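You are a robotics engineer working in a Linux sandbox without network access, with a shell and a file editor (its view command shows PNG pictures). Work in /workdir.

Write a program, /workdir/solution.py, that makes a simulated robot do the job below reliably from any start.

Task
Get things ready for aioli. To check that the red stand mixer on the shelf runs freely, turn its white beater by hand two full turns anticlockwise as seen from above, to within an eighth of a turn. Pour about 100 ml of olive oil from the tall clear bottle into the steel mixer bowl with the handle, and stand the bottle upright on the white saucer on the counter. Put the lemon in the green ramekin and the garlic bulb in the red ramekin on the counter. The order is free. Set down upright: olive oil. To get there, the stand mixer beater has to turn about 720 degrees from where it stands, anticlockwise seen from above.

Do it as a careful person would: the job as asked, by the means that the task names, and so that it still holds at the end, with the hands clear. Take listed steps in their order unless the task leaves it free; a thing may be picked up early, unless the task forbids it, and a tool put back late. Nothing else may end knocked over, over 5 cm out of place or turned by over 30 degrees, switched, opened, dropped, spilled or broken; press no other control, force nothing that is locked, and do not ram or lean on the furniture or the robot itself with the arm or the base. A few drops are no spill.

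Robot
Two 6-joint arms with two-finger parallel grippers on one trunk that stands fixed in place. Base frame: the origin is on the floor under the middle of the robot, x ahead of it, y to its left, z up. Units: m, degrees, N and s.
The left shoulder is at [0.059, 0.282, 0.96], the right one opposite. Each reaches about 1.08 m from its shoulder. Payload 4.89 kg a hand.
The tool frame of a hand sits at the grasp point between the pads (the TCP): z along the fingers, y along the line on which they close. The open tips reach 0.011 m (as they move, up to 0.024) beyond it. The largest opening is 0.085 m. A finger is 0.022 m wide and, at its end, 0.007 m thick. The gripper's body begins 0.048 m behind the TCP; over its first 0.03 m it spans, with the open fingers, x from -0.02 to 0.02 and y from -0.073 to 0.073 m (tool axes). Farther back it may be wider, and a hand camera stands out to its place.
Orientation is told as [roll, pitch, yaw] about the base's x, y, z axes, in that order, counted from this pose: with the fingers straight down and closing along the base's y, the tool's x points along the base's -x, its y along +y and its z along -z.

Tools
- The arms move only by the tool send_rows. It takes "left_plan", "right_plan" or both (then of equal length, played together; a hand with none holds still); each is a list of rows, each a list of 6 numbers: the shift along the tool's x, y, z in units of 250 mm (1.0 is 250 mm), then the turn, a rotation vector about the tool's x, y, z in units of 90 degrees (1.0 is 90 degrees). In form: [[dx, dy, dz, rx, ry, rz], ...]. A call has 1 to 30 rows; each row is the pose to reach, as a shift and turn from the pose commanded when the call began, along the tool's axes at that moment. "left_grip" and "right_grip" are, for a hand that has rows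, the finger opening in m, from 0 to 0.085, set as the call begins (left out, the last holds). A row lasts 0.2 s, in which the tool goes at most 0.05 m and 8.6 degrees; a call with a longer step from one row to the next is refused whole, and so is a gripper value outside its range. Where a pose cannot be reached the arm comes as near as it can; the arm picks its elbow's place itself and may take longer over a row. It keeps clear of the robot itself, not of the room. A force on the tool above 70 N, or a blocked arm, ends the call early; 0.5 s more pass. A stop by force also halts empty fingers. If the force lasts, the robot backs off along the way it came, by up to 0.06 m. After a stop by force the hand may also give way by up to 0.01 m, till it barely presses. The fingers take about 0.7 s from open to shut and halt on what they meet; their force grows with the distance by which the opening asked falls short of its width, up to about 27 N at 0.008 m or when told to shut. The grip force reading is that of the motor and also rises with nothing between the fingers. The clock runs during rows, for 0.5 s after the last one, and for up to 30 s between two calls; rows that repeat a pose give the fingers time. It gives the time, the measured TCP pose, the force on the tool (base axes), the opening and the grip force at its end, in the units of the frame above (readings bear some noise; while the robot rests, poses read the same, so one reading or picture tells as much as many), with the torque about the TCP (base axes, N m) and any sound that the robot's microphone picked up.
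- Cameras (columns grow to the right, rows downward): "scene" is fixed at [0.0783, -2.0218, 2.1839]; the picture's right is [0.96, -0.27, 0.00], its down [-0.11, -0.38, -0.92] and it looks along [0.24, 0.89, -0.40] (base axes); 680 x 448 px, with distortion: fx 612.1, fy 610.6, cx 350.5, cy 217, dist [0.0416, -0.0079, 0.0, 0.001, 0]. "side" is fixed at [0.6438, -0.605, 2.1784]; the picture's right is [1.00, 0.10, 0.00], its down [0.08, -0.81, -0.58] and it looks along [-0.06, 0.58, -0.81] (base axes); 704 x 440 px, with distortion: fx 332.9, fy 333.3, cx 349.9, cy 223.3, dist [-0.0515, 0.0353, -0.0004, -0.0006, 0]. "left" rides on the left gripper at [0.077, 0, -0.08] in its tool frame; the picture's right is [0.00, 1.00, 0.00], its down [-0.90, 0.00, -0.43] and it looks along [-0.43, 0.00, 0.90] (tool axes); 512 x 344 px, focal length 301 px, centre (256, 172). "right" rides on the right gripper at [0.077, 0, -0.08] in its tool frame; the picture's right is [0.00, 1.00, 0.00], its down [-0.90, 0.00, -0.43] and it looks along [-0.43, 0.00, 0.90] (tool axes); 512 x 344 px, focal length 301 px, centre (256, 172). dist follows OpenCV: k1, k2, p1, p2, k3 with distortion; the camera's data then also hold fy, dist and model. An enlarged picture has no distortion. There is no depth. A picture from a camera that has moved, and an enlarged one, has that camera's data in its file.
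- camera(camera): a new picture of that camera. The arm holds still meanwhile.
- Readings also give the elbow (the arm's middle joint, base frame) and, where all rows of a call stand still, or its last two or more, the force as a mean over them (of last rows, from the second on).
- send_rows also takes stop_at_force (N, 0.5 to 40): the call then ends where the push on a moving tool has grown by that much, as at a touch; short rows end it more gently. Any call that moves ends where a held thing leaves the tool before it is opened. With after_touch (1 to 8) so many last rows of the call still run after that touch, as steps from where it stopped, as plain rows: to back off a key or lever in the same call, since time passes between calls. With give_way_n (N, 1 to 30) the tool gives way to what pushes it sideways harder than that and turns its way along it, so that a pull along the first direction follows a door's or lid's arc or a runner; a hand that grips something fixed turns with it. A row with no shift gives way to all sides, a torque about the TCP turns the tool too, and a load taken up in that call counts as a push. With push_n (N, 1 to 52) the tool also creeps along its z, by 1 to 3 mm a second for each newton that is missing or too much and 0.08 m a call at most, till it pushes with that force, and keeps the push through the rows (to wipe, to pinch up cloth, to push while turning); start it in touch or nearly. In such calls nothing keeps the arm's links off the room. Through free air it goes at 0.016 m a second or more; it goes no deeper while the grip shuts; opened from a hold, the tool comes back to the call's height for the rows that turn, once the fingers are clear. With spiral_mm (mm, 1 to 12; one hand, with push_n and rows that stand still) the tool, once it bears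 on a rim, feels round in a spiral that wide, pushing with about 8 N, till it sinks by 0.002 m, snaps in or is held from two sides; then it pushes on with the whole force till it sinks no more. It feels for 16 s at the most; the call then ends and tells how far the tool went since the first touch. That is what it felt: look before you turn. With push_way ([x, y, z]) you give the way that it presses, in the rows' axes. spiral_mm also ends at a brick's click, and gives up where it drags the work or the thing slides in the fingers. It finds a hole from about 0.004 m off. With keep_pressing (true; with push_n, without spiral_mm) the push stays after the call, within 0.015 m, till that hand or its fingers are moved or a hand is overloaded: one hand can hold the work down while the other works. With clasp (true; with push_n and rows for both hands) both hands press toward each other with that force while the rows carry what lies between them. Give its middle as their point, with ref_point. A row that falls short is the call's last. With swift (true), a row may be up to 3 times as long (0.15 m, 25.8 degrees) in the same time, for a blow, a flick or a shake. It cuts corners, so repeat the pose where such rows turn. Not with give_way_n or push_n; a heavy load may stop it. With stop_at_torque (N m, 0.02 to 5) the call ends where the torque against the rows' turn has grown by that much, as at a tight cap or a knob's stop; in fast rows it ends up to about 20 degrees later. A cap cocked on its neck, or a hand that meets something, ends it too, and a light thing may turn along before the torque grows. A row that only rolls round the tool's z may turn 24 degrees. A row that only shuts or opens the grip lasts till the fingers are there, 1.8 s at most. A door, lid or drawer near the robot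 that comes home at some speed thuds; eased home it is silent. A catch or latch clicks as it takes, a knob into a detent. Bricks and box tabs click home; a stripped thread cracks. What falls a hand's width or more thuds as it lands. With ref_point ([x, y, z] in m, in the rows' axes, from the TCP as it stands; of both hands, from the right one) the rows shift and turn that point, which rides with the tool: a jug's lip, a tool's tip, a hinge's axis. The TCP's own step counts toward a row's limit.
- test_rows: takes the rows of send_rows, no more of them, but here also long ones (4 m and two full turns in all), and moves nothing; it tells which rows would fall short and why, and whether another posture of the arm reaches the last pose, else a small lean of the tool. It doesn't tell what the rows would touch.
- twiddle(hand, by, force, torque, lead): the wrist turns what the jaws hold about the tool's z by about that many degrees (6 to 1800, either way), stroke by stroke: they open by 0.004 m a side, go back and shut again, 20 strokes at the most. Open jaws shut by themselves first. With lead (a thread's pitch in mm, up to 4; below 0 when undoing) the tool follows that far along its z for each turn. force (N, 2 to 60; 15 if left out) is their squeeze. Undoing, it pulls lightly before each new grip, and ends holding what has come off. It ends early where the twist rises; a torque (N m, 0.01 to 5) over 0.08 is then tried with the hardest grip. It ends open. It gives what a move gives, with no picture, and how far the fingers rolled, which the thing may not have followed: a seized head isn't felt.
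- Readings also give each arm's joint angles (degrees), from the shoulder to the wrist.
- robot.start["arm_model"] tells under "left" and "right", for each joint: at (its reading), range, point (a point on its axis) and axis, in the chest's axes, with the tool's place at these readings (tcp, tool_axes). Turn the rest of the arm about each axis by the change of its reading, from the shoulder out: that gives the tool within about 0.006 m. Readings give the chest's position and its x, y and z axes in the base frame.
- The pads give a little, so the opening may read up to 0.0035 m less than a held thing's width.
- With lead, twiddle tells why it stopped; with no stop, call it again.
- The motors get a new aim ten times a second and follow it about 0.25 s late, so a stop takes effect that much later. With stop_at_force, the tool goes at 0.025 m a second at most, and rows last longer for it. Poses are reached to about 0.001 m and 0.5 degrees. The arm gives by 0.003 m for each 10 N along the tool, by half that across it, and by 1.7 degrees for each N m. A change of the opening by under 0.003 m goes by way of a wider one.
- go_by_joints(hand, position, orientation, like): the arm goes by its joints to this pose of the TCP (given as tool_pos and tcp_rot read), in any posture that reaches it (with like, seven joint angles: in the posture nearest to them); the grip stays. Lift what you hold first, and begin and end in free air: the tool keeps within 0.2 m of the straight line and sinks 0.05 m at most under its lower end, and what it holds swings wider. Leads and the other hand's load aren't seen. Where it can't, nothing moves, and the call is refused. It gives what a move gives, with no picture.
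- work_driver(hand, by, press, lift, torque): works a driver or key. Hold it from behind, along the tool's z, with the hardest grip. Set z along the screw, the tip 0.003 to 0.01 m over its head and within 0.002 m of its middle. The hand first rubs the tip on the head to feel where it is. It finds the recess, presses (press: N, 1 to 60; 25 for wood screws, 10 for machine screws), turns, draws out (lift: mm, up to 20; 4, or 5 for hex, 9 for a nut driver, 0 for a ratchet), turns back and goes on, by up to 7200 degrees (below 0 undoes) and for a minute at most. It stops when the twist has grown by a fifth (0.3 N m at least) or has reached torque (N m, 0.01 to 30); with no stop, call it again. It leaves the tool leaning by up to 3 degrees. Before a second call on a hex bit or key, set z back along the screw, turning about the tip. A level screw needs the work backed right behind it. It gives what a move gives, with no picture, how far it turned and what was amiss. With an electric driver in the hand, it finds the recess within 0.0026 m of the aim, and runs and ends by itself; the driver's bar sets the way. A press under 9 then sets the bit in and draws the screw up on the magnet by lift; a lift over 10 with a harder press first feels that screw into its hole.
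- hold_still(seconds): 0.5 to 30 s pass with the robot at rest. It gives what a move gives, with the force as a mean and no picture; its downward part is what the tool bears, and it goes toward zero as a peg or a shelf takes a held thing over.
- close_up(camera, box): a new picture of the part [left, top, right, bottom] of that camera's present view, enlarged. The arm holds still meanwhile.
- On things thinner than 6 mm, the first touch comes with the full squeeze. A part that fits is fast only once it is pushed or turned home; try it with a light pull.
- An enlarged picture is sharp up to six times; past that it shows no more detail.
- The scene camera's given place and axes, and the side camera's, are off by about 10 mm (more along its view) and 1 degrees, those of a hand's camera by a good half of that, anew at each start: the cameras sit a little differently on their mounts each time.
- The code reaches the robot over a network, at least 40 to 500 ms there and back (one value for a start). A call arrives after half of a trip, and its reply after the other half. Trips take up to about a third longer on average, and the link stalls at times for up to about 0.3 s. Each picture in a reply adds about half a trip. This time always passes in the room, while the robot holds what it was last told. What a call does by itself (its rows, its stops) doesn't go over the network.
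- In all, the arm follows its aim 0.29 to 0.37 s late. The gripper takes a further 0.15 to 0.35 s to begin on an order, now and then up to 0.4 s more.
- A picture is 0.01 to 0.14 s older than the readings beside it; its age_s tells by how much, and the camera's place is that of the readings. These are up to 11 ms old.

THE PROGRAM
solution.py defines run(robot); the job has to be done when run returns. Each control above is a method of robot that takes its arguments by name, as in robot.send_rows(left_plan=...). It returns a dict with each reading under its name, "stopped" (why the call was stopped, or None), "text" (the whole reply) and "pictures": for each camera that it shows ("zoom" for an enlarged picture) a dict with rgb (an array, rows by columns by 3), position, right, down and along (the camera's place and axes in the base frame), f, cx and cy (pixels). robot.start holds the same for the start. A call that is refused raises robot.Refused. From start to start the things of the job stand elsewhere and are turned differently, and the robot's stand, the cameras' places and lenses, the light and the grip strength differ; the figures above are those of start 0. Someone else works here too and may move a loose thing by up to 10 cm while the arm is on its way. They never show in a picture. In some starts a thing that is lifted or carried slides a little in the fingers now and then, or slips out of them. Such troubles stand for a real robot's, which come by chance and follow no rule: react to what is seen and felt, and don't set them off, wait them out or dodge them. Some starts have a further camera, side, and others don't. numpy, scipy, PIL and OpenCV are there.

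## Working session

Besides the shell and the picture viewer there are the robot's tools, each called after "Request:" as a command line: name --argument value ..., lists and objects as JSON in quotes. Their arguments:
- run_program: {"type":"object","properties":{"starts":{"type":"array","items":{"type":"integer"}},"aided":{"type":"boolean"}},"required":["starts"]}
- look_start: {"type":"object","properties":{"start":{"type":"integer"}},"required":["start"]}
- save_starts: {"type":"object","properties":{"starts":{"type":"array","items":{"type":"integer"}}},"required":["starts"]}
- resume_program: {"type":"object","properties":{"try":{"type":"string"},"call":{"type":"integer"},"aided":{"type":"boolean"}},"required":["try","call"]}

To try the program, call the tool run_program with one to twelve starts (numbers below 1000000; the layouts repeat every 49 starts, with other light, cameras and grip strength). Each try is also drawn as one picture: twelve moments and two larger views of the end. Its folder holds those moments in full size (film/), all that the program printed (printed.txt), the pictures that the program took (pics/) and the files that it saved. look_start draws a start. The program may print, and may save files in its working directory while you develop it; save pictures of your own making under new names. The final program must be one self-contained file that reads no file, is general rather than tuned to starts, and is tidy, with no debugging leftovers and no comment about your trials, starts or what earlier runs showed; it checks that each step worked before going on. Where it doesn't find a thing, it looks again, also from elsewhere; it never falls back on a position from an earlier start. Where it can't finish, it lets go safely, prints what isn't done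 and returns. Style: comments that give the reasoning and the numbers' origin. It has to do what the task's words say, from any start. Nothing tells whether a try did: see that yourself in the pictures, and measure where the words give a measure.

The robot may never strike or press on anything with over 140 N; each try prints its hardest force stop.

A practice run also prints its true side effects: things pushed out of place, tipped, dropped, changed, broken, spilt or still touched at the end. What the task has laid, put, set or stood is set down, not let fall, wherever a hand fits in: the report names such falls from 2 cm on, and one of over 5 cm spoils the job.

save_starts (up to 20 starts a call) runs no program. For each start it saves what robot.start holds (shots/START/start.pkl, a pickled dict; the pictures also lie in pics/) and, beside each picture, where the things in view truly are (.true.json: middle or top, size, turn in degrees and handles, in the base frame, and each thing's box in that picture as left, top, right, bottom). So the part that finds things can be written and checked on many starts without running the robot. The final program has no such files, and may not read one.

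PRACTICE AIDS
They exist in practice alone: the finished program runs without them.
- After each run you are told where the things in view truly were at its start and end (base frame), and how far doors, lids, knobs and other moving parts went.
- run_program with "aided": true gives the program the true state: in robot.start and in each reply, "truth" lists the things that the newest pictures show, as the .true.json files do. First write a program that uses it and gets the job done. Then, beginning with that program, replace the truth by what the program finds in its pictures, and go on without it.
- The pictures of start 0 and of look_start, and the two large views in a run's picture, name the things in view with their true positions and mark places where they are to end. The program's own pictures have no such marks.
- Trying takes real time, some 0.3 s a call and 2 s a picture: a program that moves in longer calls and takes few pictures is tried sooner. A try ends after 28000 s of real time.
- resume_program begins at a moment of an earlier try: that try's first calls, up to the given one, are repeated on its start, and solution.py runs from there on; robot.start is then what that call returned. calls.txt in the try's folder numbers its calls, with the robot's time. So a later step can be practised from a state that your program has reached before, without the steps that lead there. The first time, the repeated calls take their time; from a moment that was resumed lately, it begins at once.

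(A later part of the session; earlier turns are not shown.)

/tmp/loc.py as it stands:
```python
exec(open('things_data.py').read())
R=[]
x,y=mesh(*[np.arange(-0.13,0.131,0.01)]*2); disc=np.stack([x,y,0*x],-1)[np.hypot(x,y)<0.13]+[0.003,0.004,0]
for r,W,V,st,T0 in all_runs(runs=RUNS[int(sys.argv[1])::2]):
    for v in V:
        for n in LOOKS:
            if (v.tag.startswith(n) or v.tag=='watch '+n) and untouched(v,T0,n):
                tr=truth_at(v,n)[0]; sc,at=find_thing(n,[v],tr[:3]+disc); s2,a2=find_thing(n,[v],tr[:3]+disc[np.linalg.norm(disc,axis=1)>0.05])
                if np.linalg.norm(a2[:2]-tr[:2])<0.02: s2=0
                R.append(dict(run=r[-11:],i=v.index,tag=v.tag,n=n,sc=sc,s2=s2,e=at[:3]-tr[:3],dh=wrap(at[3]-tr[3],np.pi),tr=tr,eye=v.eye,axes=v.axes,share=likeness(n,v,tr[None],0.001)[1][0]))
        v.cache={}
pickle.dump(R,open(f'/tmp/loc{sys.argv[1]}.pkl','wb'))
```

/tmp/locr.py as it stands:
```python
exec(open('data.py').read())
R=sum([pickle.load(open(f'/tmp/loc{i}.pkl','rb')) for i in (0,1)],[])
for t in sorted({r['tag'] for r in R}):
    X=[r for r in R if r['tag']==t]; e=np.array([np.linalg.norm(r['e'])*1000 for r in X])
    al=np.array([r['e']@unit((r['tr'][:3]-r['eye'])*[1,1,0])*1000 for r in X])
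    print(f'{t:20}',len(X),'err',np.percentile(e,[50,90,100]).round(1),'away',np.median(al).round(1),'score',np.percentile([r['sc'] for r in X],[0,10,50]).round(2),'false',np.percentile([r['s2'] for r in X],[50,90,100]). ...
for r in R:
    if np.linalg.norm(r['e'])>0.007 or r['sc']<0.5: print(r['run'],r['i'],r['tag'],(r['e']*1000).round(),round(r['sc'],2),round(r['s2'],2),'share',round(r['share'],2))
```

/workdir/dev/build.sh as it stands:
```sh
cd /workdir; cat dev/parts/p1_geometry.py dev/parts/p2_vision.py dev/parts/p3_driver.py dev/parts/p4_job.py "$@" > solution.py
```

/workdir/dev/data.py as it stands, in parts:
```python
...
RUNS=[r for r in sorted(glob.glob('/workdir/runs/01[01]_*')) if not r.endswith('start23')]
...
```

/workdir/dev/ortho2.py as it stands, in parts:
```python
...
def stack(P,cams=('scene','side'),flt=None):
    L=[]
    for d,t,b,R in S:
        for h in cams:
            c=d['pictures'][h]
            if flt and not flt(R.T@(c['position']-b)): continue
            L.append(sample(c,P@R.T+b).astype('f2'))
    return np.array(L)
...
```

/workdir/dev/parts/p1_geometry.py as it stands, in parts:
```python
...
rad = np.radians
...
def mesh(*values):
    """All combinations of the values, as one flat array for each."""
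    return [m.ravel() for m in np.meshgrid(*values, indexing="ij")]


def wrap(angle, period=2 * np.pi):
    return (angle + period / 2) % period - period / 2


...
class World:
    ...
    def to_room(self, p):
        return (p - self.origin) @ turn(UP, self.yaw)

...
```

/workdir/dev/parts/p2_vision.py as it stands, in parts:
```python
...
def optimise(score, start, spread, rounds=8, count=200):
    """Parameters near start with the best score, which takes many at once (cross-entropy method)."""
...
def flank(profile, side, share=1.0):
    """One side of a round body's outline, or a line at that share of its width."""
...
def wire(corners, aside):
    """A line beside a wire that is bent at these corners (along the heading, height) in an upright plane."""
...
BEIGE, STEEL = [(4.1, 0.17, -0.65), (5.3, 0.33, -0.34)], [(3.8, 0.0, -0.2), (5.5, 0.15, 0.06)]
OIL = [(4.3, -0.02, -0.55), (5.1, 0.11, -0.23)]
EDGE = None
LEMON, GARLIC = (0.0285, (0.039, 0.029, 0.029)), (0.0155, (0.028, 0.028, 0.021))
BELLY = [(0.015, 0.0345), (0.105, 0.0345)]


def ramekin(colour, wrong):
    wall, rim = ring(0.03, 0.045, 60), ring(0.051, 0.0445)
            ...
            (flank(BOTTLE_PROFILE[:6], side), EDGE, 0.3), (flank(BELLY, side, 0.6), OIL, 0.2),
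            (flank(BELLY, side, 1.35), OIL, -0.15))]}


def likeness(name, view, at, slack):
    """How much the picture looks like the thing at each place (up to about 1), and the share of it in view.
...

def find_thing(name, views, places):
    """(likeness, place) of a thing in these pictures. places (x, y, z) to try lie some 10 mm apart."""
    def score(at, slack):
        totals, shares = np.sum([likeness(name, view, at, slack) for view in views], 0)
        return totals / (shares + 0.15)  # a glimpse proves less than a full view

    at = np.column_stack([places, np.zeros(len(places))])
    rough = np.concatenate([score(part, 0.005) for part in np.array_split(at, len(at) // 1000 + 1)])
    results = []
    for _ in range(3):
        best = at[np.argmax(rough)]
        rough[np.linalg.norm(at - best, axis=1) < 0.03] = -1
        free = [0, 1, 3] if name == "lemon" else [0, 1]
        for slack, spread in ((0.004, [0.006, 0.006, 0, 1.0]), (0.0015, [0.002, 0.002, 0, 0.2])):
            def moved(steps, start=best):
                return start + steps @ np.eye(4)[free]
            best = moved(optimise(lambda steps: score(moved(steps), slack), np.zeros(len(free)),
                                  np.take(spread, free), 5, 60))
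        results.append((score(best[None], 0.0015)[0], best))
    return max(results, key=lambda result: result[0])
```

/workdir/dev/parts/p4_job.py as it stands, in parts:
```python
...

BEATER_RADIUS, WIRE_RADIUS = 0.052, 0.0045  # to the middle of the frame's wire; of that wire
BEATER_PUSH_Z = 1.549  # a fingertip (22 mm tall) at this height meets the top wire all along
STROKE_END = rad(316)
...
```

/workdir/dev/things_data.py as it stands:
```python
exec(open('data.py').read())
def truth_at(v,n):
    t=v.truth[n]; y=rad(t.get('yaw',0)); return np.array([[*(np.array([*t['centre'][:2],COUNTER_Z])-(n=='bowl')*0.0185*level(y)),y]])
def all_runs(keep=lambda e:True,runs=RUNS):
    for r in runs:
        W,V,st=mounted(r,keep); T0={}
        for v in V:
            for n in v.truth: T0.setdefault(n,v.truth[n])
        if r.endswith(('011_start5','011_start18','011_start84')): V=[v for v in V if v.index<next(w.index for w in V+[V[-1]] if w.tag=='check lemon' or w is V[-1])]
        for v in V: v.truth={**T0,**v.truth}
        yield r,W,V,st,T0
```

View /tmp/a.png

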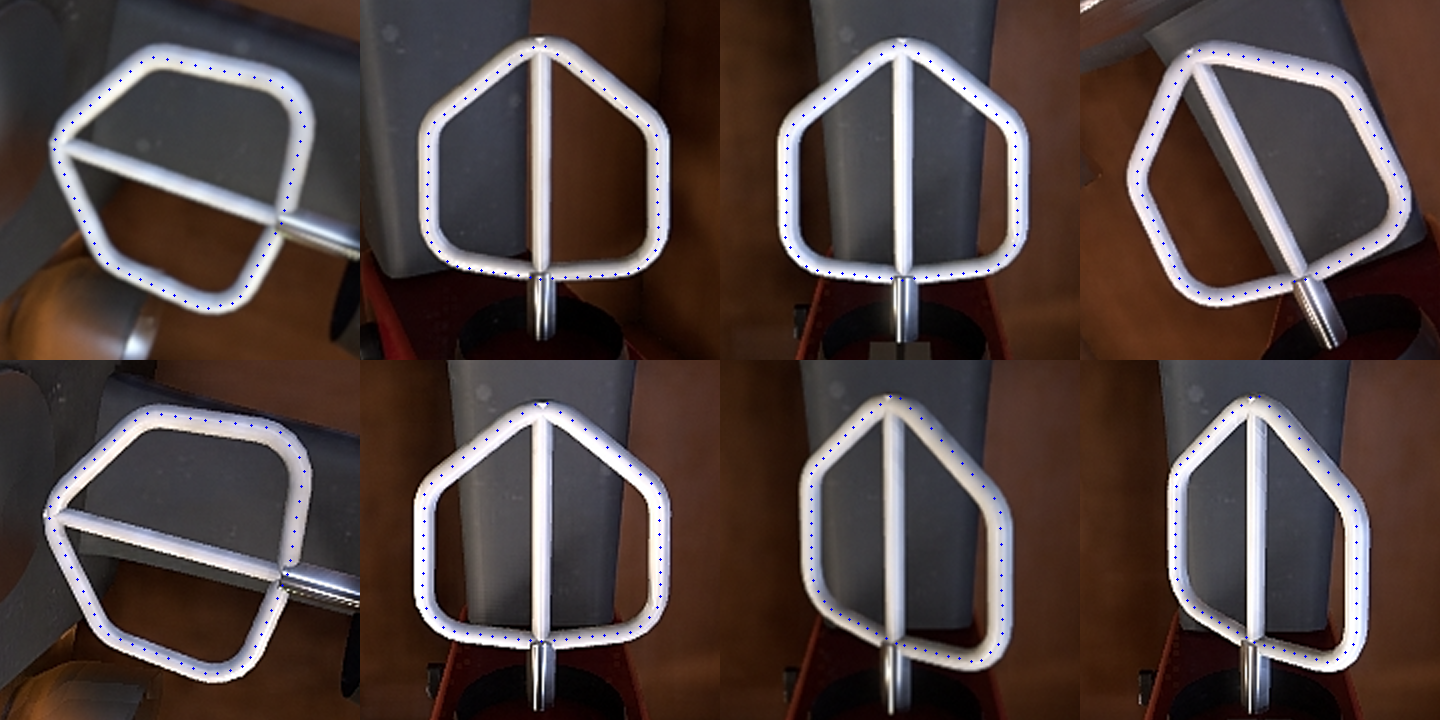

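```bash
cd /workdir/dev; python3 - <<'E'
s=open('parts/p2_vision.py').read()
s=s.replace('''BELLY = [(0.015, 0.0345), (0.105, 0.0345)]
''','''BELLY = [(0.015, 0.0345), (0.105, 0.0345)]
WING = np.array([(0, 1.564), (0.035, 1.561), (0.047, 1.557), (0.052, 1.548), (0.052, 1.505), (0.047, 1.491), (0, 1.456)])
WIRE_RADIUS = 0.0042
''')
s=s.replace('''            (flank(BELLY, side, 1.35), OIL, -0.15))]}
''','''            (flank(BELLY, side, 1.35), OIL, -0.15))],
    "beater": [part for corners, weight in ((WING, 0.2), (WING * [-1, 1], 0.2), (WING[[0, -1]], 0.1)) for part in (
        (wire(corners, 0), ENAMEL, weight), (wire(corners, WIRE_RADIUS), EDGE, weight / 2),
        (wire(corners, -WIRE_RADIUS), EDGE, weight / 2))]}
''')
s=s.replace("OIL = [(4.3, -0.02, -0.55), (5.1, 0.11, -0.23)]","OIL, ENAMEL = [(4.3, -0.02, -0.55), (5.1, 0.11, -0.23)], [(5, -0.03, -0.12), (6, 0.1, 0.1)]")
a=s.index('def find_thing')
s=s[:a]+'''def find_thing(name, views, places):
    """(likeness, place and heading) of a thing in these pictures. The places to try lie some 10 mm apart."""
    def score(at, slack):
        totals, shares = np.sum([likeness(name, view, at, slack) for view in views], 0)
        return totals / (shares + 0.15)  # a glimpse proves less than a full view

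    step = {"lemon": 90, "beater": 10}.get(name, 180)  # between the headings tried; the rest is round
    at = np.vstack([np.column_stack([places, np.full(len(places), h)]) for h in rad(np.arange(0, 180, step))])
    rough = np.concatenate([score(part, 0.005) for part in np.array_split(at, len(at) // 1000 + 1)])
    results = []
    for _ in range(3):
        best = at[np.argmax(rough)]
        rough[(np.linalg.norm(at[:, :3] - best[:3], axis=1) < 0.03) & (abs(wrap(at[:, 3] - best[3], np.pi)) < rad(2 * step))] = -1
        for slack in (0.005, 0.0015):
            best = optimise(lambda tries: score(tries, slack), best, slack * np.array([1, 1, 0, 2 * step]), 6, 60)
        results.append((score(best[None], 0.0015)[0], best))
    return max(results, key=lambda result: result[0])


def around(centre, radius):
    """Places 10 mm apart on a level disc."""
    x, y = mesh(*[np.arange(-radius, radius + 0.001, 0.01)] * 2)
    return centre + np.stack([x, y, 0 * x], -1)[np.hypot(x, y) < radius + 0.005]
'''
open('parts/p2_vision.py','w').write(s)
s=open('parts/p4_job.py').read()
s=s.replace("BEATER_RADIUS, WIRE_RADIUS = 0.052, 0.0045  # to the middle of the frame's wire; of that wire","BEATER_RADIUS = WING[:, 0].max()").replace("BEATER_PUSH_Z = 1.549","BEATER_PUSH_Z = 1.553")
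open('parts/p4_job.py','w').write(s)
E
cat > /tmp/beat.py <<'E'
exec(open('things_data.py').read())
for r,W,V,st,T0 in all_runs(lambda e:e['tag'].startswith('beater'),RUNS[int(sys.argv[1])::2]):
    far=[v for v in V if v.tag=='beater far']; t0=time.time(); sc,at=find_thing('beater',far,around(W.origin+[.012,-.017,0],.04))
    o=f"{r[-7:]} {sc:.2f} {(W.to_room(at[:3])*1000).round(1)} {np.degrees(wrap(at[3]-W.yaw-rad(90),np.pi)):.0f} t{time.time()-t0:.0f} |"
    for v in V:
        if v.tag=='beater':
            sc,a=find_thing('beater',[v],at[None,:3]); o+=f" {np.degrees(wrap(a[3]-W.yaw-rad(90+v.truth['beater']['now']),np.pi)):.0f}({sc:.2f},{np.linalg.norm(a[:2]-W.origin[:2])*1000:.0f})"
    print(o,flush=True)
E
export OMP_NUM_THREADS=1 OPENBLAS_NUM_THREADS=1; python3 - 0 < /tmp/beat.py & python3 - 1 < /tmp/beat.py; wait;  python3 - 0 < /tmp/loc.py & python3 - 1 < /tmp/loc.py; wait; python3 - < /tmp/locr.py
```

```text
_start1 0.83 [1.9 0.2 0. ] -0 t1 | 1(0.78,1) -1(0.78,2)
start35 0.84 [3.4 2.5 0. ] 3 t1 | 3(0.79,5) -2(0.78,4)
_start9 0.83 [0.3 1.3 0. ] 0 t1 | 1(0.78,0) -1(0.78,1)
start11 0.84 [3.  0.5 0. ] 0 t1 | -0(0.78,2) -1(0.77,2) -1(0.76,2) -1(0.77,2) -1(0.76,2) -0(0.78,3)
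start18 0.84 [ 0.3 -0.6  0. ] -0 t1 | -0(0.78,0) -0(0.77,1) -0(0.77,0) -0(0.77,1) -0(0.77,1)
_start2 0.82 [ 0.1 -0.3  0. ] -1 t1 | -0(0.77,3) -0(0.75,3) -0(0.75,3) -0(0.76,2) 0(0.76,3) -1(0.77,2)
_start3 0.82 [-1.1 -0.9  0. ] -1 t1 | 0(0.78,2) -0(0.76,2) 0(0.76,2) 0(0.76,3) 0(0.76,3) -0(0.77,2)
_start4 0.81 [-1.4 -0.1  0. ] -1 t1 | -0(0.76,3) 1(0.76,3) 1(0.76,3) 1(0.76,3) 1(0.76,3) -0(0.75,4)
start44 0.84 [ 2.8 -0.4  0. ] 0 t1 | 0(0.79,2) -1(0.77,2) -1(0.78,1) -1(0.77,1) -1(0.77,2) -0(0.79,1)
_start5 0.84 [4.1 0.6 0. ] 1 t1 | -0(0.77,0) -1(0.76,1) -1(0.76,1) -1(0.76,1) -1(0.76,1)
start58 0.84 [1.4 1.2 0. ] 1 t1 | 1(0.78,0) -0(0.75,1) -0(0.74,3) -0(0.75,2) -0(0.74,1) 1(0.78,0)
_start7 0.84 [1.  0.1 0. ] 0 t1 | -0(0.79,3) -2(0.78,3) -2(0.78,2) -2(0.78,3) -2(0.78,3) 0(0.78,3)
_start8 0.83 [1.2 0.1 0. ] -1 t1 | -0(0.78,1) -1(0.76,3) -1(0.76,2) -0(0.76,2) -0(0.76,2) -0(0.78,2)
start84 0.84 [0.9 0.5 0. ] 1 t1 | 0(0.78,1) -1(0.74,3) -1(0.74,2) -1(0.73,3) -0(0.74,2)
beater               72 err [122.3 122.3 122.3] away -120.7 score [0. 0. 0.] false [0. 0. 0.] 
beater far           28 err [122.3 122.3 122.3] away -113.6 score [0. 0. 0.] false [0. 0. 0.] 
bottle               39 err [2.6 5.5 8.9] away -0.6 score [0.64 0.73 0.81] false [0.57 0.69 0.73] 
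bottle near          11 err [  2.1   5.3 123.4] away -0.4 score [0.55 0.57 0.66] false [0.49 0.57 0.58] 
bowl                 39 err [2.4 4.5 6.9] away -0.5 score [0.75 0.78 0.84] false [0.24 0.29 0.34] 
garlic               11 err [1.6 2.3 4. ] away -1.0 score [0.7  0.76 0.85] false [0.48 0.54 0.58] 
garlic near          11 err [1.1 1.9 4.1] away -0.6 score [0.78 0.79 0.82] false [0.48 0.59 0.59] 
green ramekin        14 err [1.2 3.2 3.6] away 0.2 score [0.66 0.81 0.86] false [0.19 0.26 0.34] 
green ramekin near   11 err [ 0.6  5.9 96.2] away -0.1 score [0.19 0.68 0.85] false [0.26 0.28 0.34] 
lemon                14 err [3.3 4.5 5.7] away -0.8 score [0.57 0.7  0.79] false [0.15 0.34 0.38] [ 2. 14.  2. 18.  2.  1.  2.  0.  8. 21.  3.  1.  7.  1.]
lemon near           14 err [3.9 5.1 5.8] away 0.0 score [0.66 0.72 0.86] false [0.18 0.35 0.43] [ 3.  7.  0.  1.  3.  3.  2.  3.  3.  5.  0. 10.  4.  1.]
red ramekin          11 err [1.  2.5 3.4] away 0.6 score [0.75 0.86 0.91] false [0.19 0.27 0.3 ] 
red ramekin near     8 err [0.7 2.8 3.2] away -0.3 score [0.68 0.8  0.97] false [0.25 0.27 0.28] 
saucer               11 err [2.7 3.9 4.5] away -0.3 score [0.77 0.77 0.82] false [0.3  0.36 0.43] 
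watch bowl           7 err [2.5 3.3 3.4] away -0.2 score [0.74 0.77 0.81] false [0.29 0.33 0.34] 
watch saucer         7 err [3.1 5.3 6.1] away -3.0 score [0.57 0.7  0.8 ] false [0.34 0.38 0.39] 
/010_start1 9 beater far [-121.  -19.    0.] 0.0 0.0 share 0.0
/010_start1 10 beater far [-121.  -19.    0.] 0.0 0.0 share 0.0
/010_start1 11 beater [-121.  -19.    0.] 0.0 0.0 share 0.0
/010_start1 12 beater [-121.  -19.    0.] 0.0 0.0 share 0.0
/010_start9 10 beater far [-121.  -19.    0.] 0.0 0.0 share 0.0
/010_start9 11 beater far [-121.  -19.    0.] 0.0 0.0 share 0.0
/010_start9 12 beater [-121.  -19.    0.] 0.0 0.0 share 0.0
/010_start9 13 beater [-121.  -19.    0.] 0.0 0.0 share 0.0
011_start18 10 beater far [-121.  -19.    0.] 0.0 0.0 share 0.0
011_start18 11 beater far [-121.  -19.    0.] 0.0 0.0 share 0.0
011_start18 12 beater [-121.  -19.    0.] 0.0 0.0 share 0.0
011_start18 13 beater [-121.  -19.    0.] 0.0 0.0 share 0.0
011_start18 14 beater [-121.  -19.    0.] 0.0 0.0 share 0.0
011_start18 15 beater [-121.  -19.    0.] 0.0 0.0 share 0.0
011_start18 16 beater [-121.  -19.    0.] 0.0 0.0 share 0.0
011_start18 17 beater [-121.  -19.    0.] 0.0 0.0 share 0.0
/011_start3 8 beater far [-121.  -19.    0.] 0.0 0.0 share 0.0
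/011_start3 9 beater far [-121.  -19.    0.] 0.0 0.0 share 0.0
/011_start3 10 beater [-121.  -19.    0.] 0.0 0.0 share 0.0
/011_start3 11 beater [-121.  -19.    0.] 0.0 0.0 share 0.0
/011_start3 12 beater [-121.  -19.    0.] 0.0 0.0 share 0.0
/011_start3 13 beater [-121.  -19.    0.] 0.0 0.0 share 0.0
/011_start3 14 beater [-121.  -19.    0.] 0.0 0.0 share 0.0
/011_start3 15 beater [-121.  -19.    0.] 0.0 0.0 share 0.0
011_start44 8 beater far [-121.  -19.    0.] 0.0 0.0 share 0.0
011_start44 9 beater far [-121.  -19.    0.] 0.0 0.0 share 0.0
011_start44 10 beater [-121.  -19.    0.] 0.0 0.0 share 0.0
011_start44 11 beater [-121.  -19.    0.] 0.0 0.0 share 0.0
011_start44 12 beater [-121.  -19.    0.] 0.0 0.0 share 0.0
011_start44 13 beater [-121.  -19.    0.] 0.0 0.0 share 0.0
011_start44 14 beater [-121.  -19.    0.] 0.0 0.0 share 0.0
011_start44 15 beater [-121.  -19.    0.] 0.0 0.0 share 0.0
011_start58 10 beater far [-121.  -19.    0.] 0.0 0.0 share 0.0
011_start58 11 beater far [-121.  -19.    0.] 0.0 0.0 share 0.0
011_start58 12 beater [-121.  -19.    0.] 0.0 0.0 share 0.0
011_start58 13 beater [-121.  -19.    0.] 0.0 0.0 share 0.0
011_start58 14 beater [-121.  -19.    0.] 0.0 0.0 share 0.0
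011_start58 15 beater [-121.  -19.    0.] 0.0 0.0 share 0.0
011_start58 16 beater [-121.  -19.    0.] 0.0 0.0 share 0.0
011_start58 17 beater [-121.  -19.    0.] 0.0 0.0 share 0.0
/011_start8 10 beater far [-121.  -19.    0.] 0.0 0.0 share 0.0
/011_start8 11 beater far [-121.  -19.    0.] 0.0 0.0 share 0.0
/011_start8 12 beater [-121.  -19.    0.] 0.0 0.0 share 0.0
/011_start8 13 beater [-121.  -19.    0.] 0.0 0.0 share 0.0
/011_start8 14 beater [-121.  -19.    0.] 0.0 0.0 share 0.0
/011_start8 15 beater [-121.  -19.    0.] 0.0 0.0 share 0.0
/011_start8 16 beater [-121.  -19.    0.] 0.0 0.0 share 0.0
/011_start8 17 beater [-121.  -19.    0.] 0.0 0.0 share 0.0
/011_start8 35 bottle near [-120.  -30.    0.] 0.57 0.57 share 0.94
010_start35 9 bottle [ 9. -0.  0.] 0.76 0.59 share 1.0
010_start35 12 beater far [-121.  -19.    0.] 0.0 0.0 share 0.0
010_start35 13 beater far [-121.  -19.    0.] 0.0 0.0 share 0.0
010_start35 14 beater [-121.  -19.    0.] 0.0 0.0 share 0.0
010_start35 15 beater [-121.  -19.    0.] 0.0 0.0 share 0.0
011_start11 9 beater far [-121.  -19.    0.] 0.0 0.0 share 0.0
011_start11 10 beater far [-121.  -19.    0.] 0.0 0.0 share 0.0
011_start11 11 beater [-121.  -19.    0.] 0.0 0.0 share 0.0
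011_start11 12 beater [-121.  -19.    0.] 0.0 0.0 share 0.0
011_start11 13 beater [-121.  -19.    0.] 0.0 0.0 share 0.0
011_start11 14 beater [-121.  -19.    0.] 0.0 0.0 share 0.0
011_start11 15 beater [-121.  -19.    0.] 0.0 0.0 share 0.0
011_start11 16 beater [-121.  -19.    0.] 0.0 0.0 share 0.0
/011_start2 11 beater far [-121.  -19.    0.] 0.0 0.0 share 0.0
/011_start2 12 beater far [-121.  -19.    0.] 0.0 0.0 share 0.0
/011_start2 13 beater [-121.  -19.    0.] 0.0 0.0 share 0.0
/011_start2 14 beater [-121.  -19.    0.] 0.0 0.0 share 0.0
/011_start2 15 beater [-121.  -19.    0.] 0.0 0.0 share 0.0
/011_start2 16 beater [-121.  -19.    0.] 0.0 0.0 share 0.0
/011_start2 17 beater [-121.  -19.    0.] 0.0 0.0 share 0.0
/011_start2 18 beater [-121.  -19.    0.] 0.0 0.0 share 0.0
/011_start2 24 green ramekin near [-42.  87.   0.] 0.19 0.19 share 0.0
/011_start4 10 beater far [-121.  -19.    0.] 0.0 0.0 share 0.0
/011_start4 11 beater far [-121.  -19.    0.] 0.0 0.0 share 0.0
/011_start4 12 beater [-121.  -19.    0.] 0.0 0.0 share 0.0
/011_start4 13 beater [-121.  -19.    0.] 0.0 0.0 share 0.0
/011_start4 14 beater [-121.  -19.    0.] 0.0 0.0 share 0.0
/011_start4 15 beater [-121.  -19.    0.] 0.0 0.0 share 0.0
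/011_start4 16 beater [-121.  -19.    0.] 0.0 0.0 share 0.0
/011_start4 17 beater [-121.  -19.    0.] 0.0 0.0 share 0.0
/011_start5 10 beater far [-121.  -19.    0.] 0.0 0.0 share 0.0
/011_start5 11 beater far [-121.  -19.    0.] 0.0 0.0 share 0.0
/011_start5 12 beater [-121.  -19.    0.] 0.0 0.0 share 0.0
/011_start5 13 beater [-121.  -19.    0.] 0.0 0.0 share 0.0
/011_start5 14 beater [-121.  -19.    0.] 0.0 0.0 share 0.0
/011_start5 15 beater [-121.  -19.    0.] 0.0 0.0 share 0.0
/011_start5 16 beater [-121.  -19.    0.] 0.0 0.0 share 0.0
/011_start5 17 beater [-121.  -19.    0.] 0.0 0.0 share 0.0
/011_start7 8 beater far [-121.  -19.    0.] 0.0 0.0 share 0.0
/011_start7 9 beater far [-121.  -19.    0.] 0.0 0.0 share 0.0
/011_start7 10 beater [-121.  -19.    0.] 0.0 0.0 share 0.0
/011_start7 11 beater [-121.  -19.    0.] 0.0 0.0 share 0.0
/011_start7 12 beater [-121.  -19.    0.] 0.0 0.0 share 0.0
/011_start7 13 beater [-121.  -19.    0.] 0.0 0.0 share 0.0
/011_start7 14 beater [-121.  -19.    0.] 0.0 0.0 share 0.0
/011_start7 15 beater [-121.  -19.    0.] 0.0 0.0 share 0.0
011_start84 10 beater far [-121.  -19.    0.] 0.0 0.0 share 0.0
011_start84 11 beater far [-121.  -19.    0.] 0.0 0.0 share 0.0
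011_start84 12 beater [-121.  -19.    0.] 0.0 0.0 share 0.0
011_start84 13 beater [-121.  -19.    0.] 0.0 0.0 share 0.0
011_start84 14 beater [-121.  -19.    0.] 0.0 0.0 share 0.0
011_start84 15 beater [-121.  -19.    0.] 0.0 0.0 share 0.0
011_start84 16 beater [-121.  -19.    0.] 0.0 0.0 share 0.0
011_start84 17 beater [-121.  -19.    0.] 0.0 0.0 share 0.0
```

```bash
cd /workdir/runs; grep -h -E "^PLACE garlic|^IN garlic|in hand garlic" 011_*/printed.txt | cut -c1-150 | head -36; grep -h "in hand bottle" 011_start{2,3,7,8}/printed.txt | cut -c1-100; grep -n -B3 -A8 "in hand bottle" 011_start4/printed.txt | cut -c1-200 | head -30; tail -12 011_start4/calls.txt | cut -c1-220
```

```text
   in hand garlic [-2.  0.  1.] tilt 1 w 0.0545 t 224.3
   in hand garlic [-1.  0.  1.] tilt 28 w 0.0545 t 229.1
PLACE garlic right tilts [-20.   7.] plan z 0.909 over 0.026 True 0.0545
IN garlic [-0.002 -0.009  0.008] 0
PLACE garlic right tilts [  0. -52.] plan z 0.926 over 0.044 True 0.0556
IN garlic [-0.486  0.064  0.   ] 0
PLACE garlic right tilts [  0. -52.] plan z 0.926 over 0.043 True 0.0563
IN garlic [-0.487  0.064  0.   ] 0
PLACE garlic right tilts [  0. -52.] plan z 0.926 over 0.052 True 0.0573
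IN garlic [-0.486  0.063  0.   ] 0
   in hand garlic [ 0. -1.  2.] tilt 1 w 0.0572 t 260.8
   in hand garlic [ 2. -2.  0.] tilt 8 w 0.0567 t 267.9
PLACE garlic right tilts [-30. -30.] plan z 0.914 over 0.023 True 0.0567
IN garlic [0.001 0.003 0.008] 0
   in hand garlic [-1.  0. -2.] tilt 0 w 0.0557 t 209.5
   in hand garlic [ 1.  0. -5.] tilt 24 w 0.0543 t 218.4
PLACE garlic right tilts [  0. -22.] plan z 0.916 over 0.055 True 0.0543
   in hand garlic [0. 1. 0.] tilt 1 w 0.0543 t 223.3
   in hand garlic [ 0.  1. -0.] tilt 30 w 0.0543 t 229.1
PLACE garlic right tilts [  0. -30.] plan z 0.916 over 0.022 True 0.0543
IN garlic [0.008 0.003 0.008] 0
   in hand garlic [1. 1. 5.] tilt 2 w 0.0557 t 275.4
   in hand garlic [ 1. -0.  5.] tilt 1 w 0.0557 t 283.9
PLACE garlic right tilts [-20. -22.] plan z 0.915 over 0.023 True 0.0557
IN garlic [-0.004 -0.006  0.008] 0
   in hand garlic [ 0. -0.  1.] tilt 1 w 0.0576 t 222.0
   in hand garlic [ 0. -1.  2.] tilt 30 w 0.0576 t 228.8
PLACE garlic right tilts [ 0. 30.] plan z 0.916 over 0.021 True 0.0576
IN garlic [ 0.008 -0.007  0.008] 0
PLACE garlic right tilts [  0. -15.] plan z 0.915 over 0.056 True 0.0545
IN garlic [-0.462  0.136  0.   ] 0
PLACE garlic right tilts [  0. -15.] plan z 0.915 over 0.056 True 0.0567
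IN garlic [-0.46   0.137  0.   ] 0
PLACE garlic right tilts [  0. -15.] plan z 0.915 over 0.055 True 0.0607
IN garlic [-0.46   0.137  0.   ] 0
   in hand garlic [-2. -0.  1.] tilt 2 w 0.0562 t 253.5
   in hand bottle [-97.  16.  15.] tilt 0 w 0.0572 t 260.8
   in hand bottle [-63.   1. -21.] tilt 0 w 0.0656 t 346.9
   in hand bottle [-63.   1. -22.] tilt 55 w 0.0656 t 352.7
   in hand bottle [-61.   1. -21.] tilt 0 w 0.0653 t 451.3
   in hand bottle [-62.   1. -25.] tilt 0 w 0.067 t 304.0
   in hand bottle [-61.  -1. -25.] tilt 55 w 0.067 t 312.6
   in hand bottle [-62.   0. -25.] tilt 0 w 0.067 t 417.0
   in hand bottle [-62.   1. -21.] tilt 0 w 0.0655 t 320.3
   in hand bottle [-62.   0. -20.] tilt 55 w 0.0655 t 325.9
   in hand bottle [-56.  -0. -16.] tilt 0 w 0.0652 t 432.4
   in hand bottle [-64.   0. -24.] tilt 0 w 0.0663 t 348.7
   in hand bottle [-63.  -0. -24.] tilt 55 w 0.0663 t 354.6
   in hand bottle [-65.   1. -17.] tilt 5 w 0.0651 t 457.8
116 322.4 s camera
117 327.4 s send_rows
118 327.8 s camera
119 335.2 s send_rows
120 335.6 s camera
121 337.7 s send_rows
122 338.1 s camera
123 341.9 s send_rows
124 344.8 s send_rows
125 348.3 s send_rows
126 379.2 s hold_still
127 381.0 s send_rows
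```

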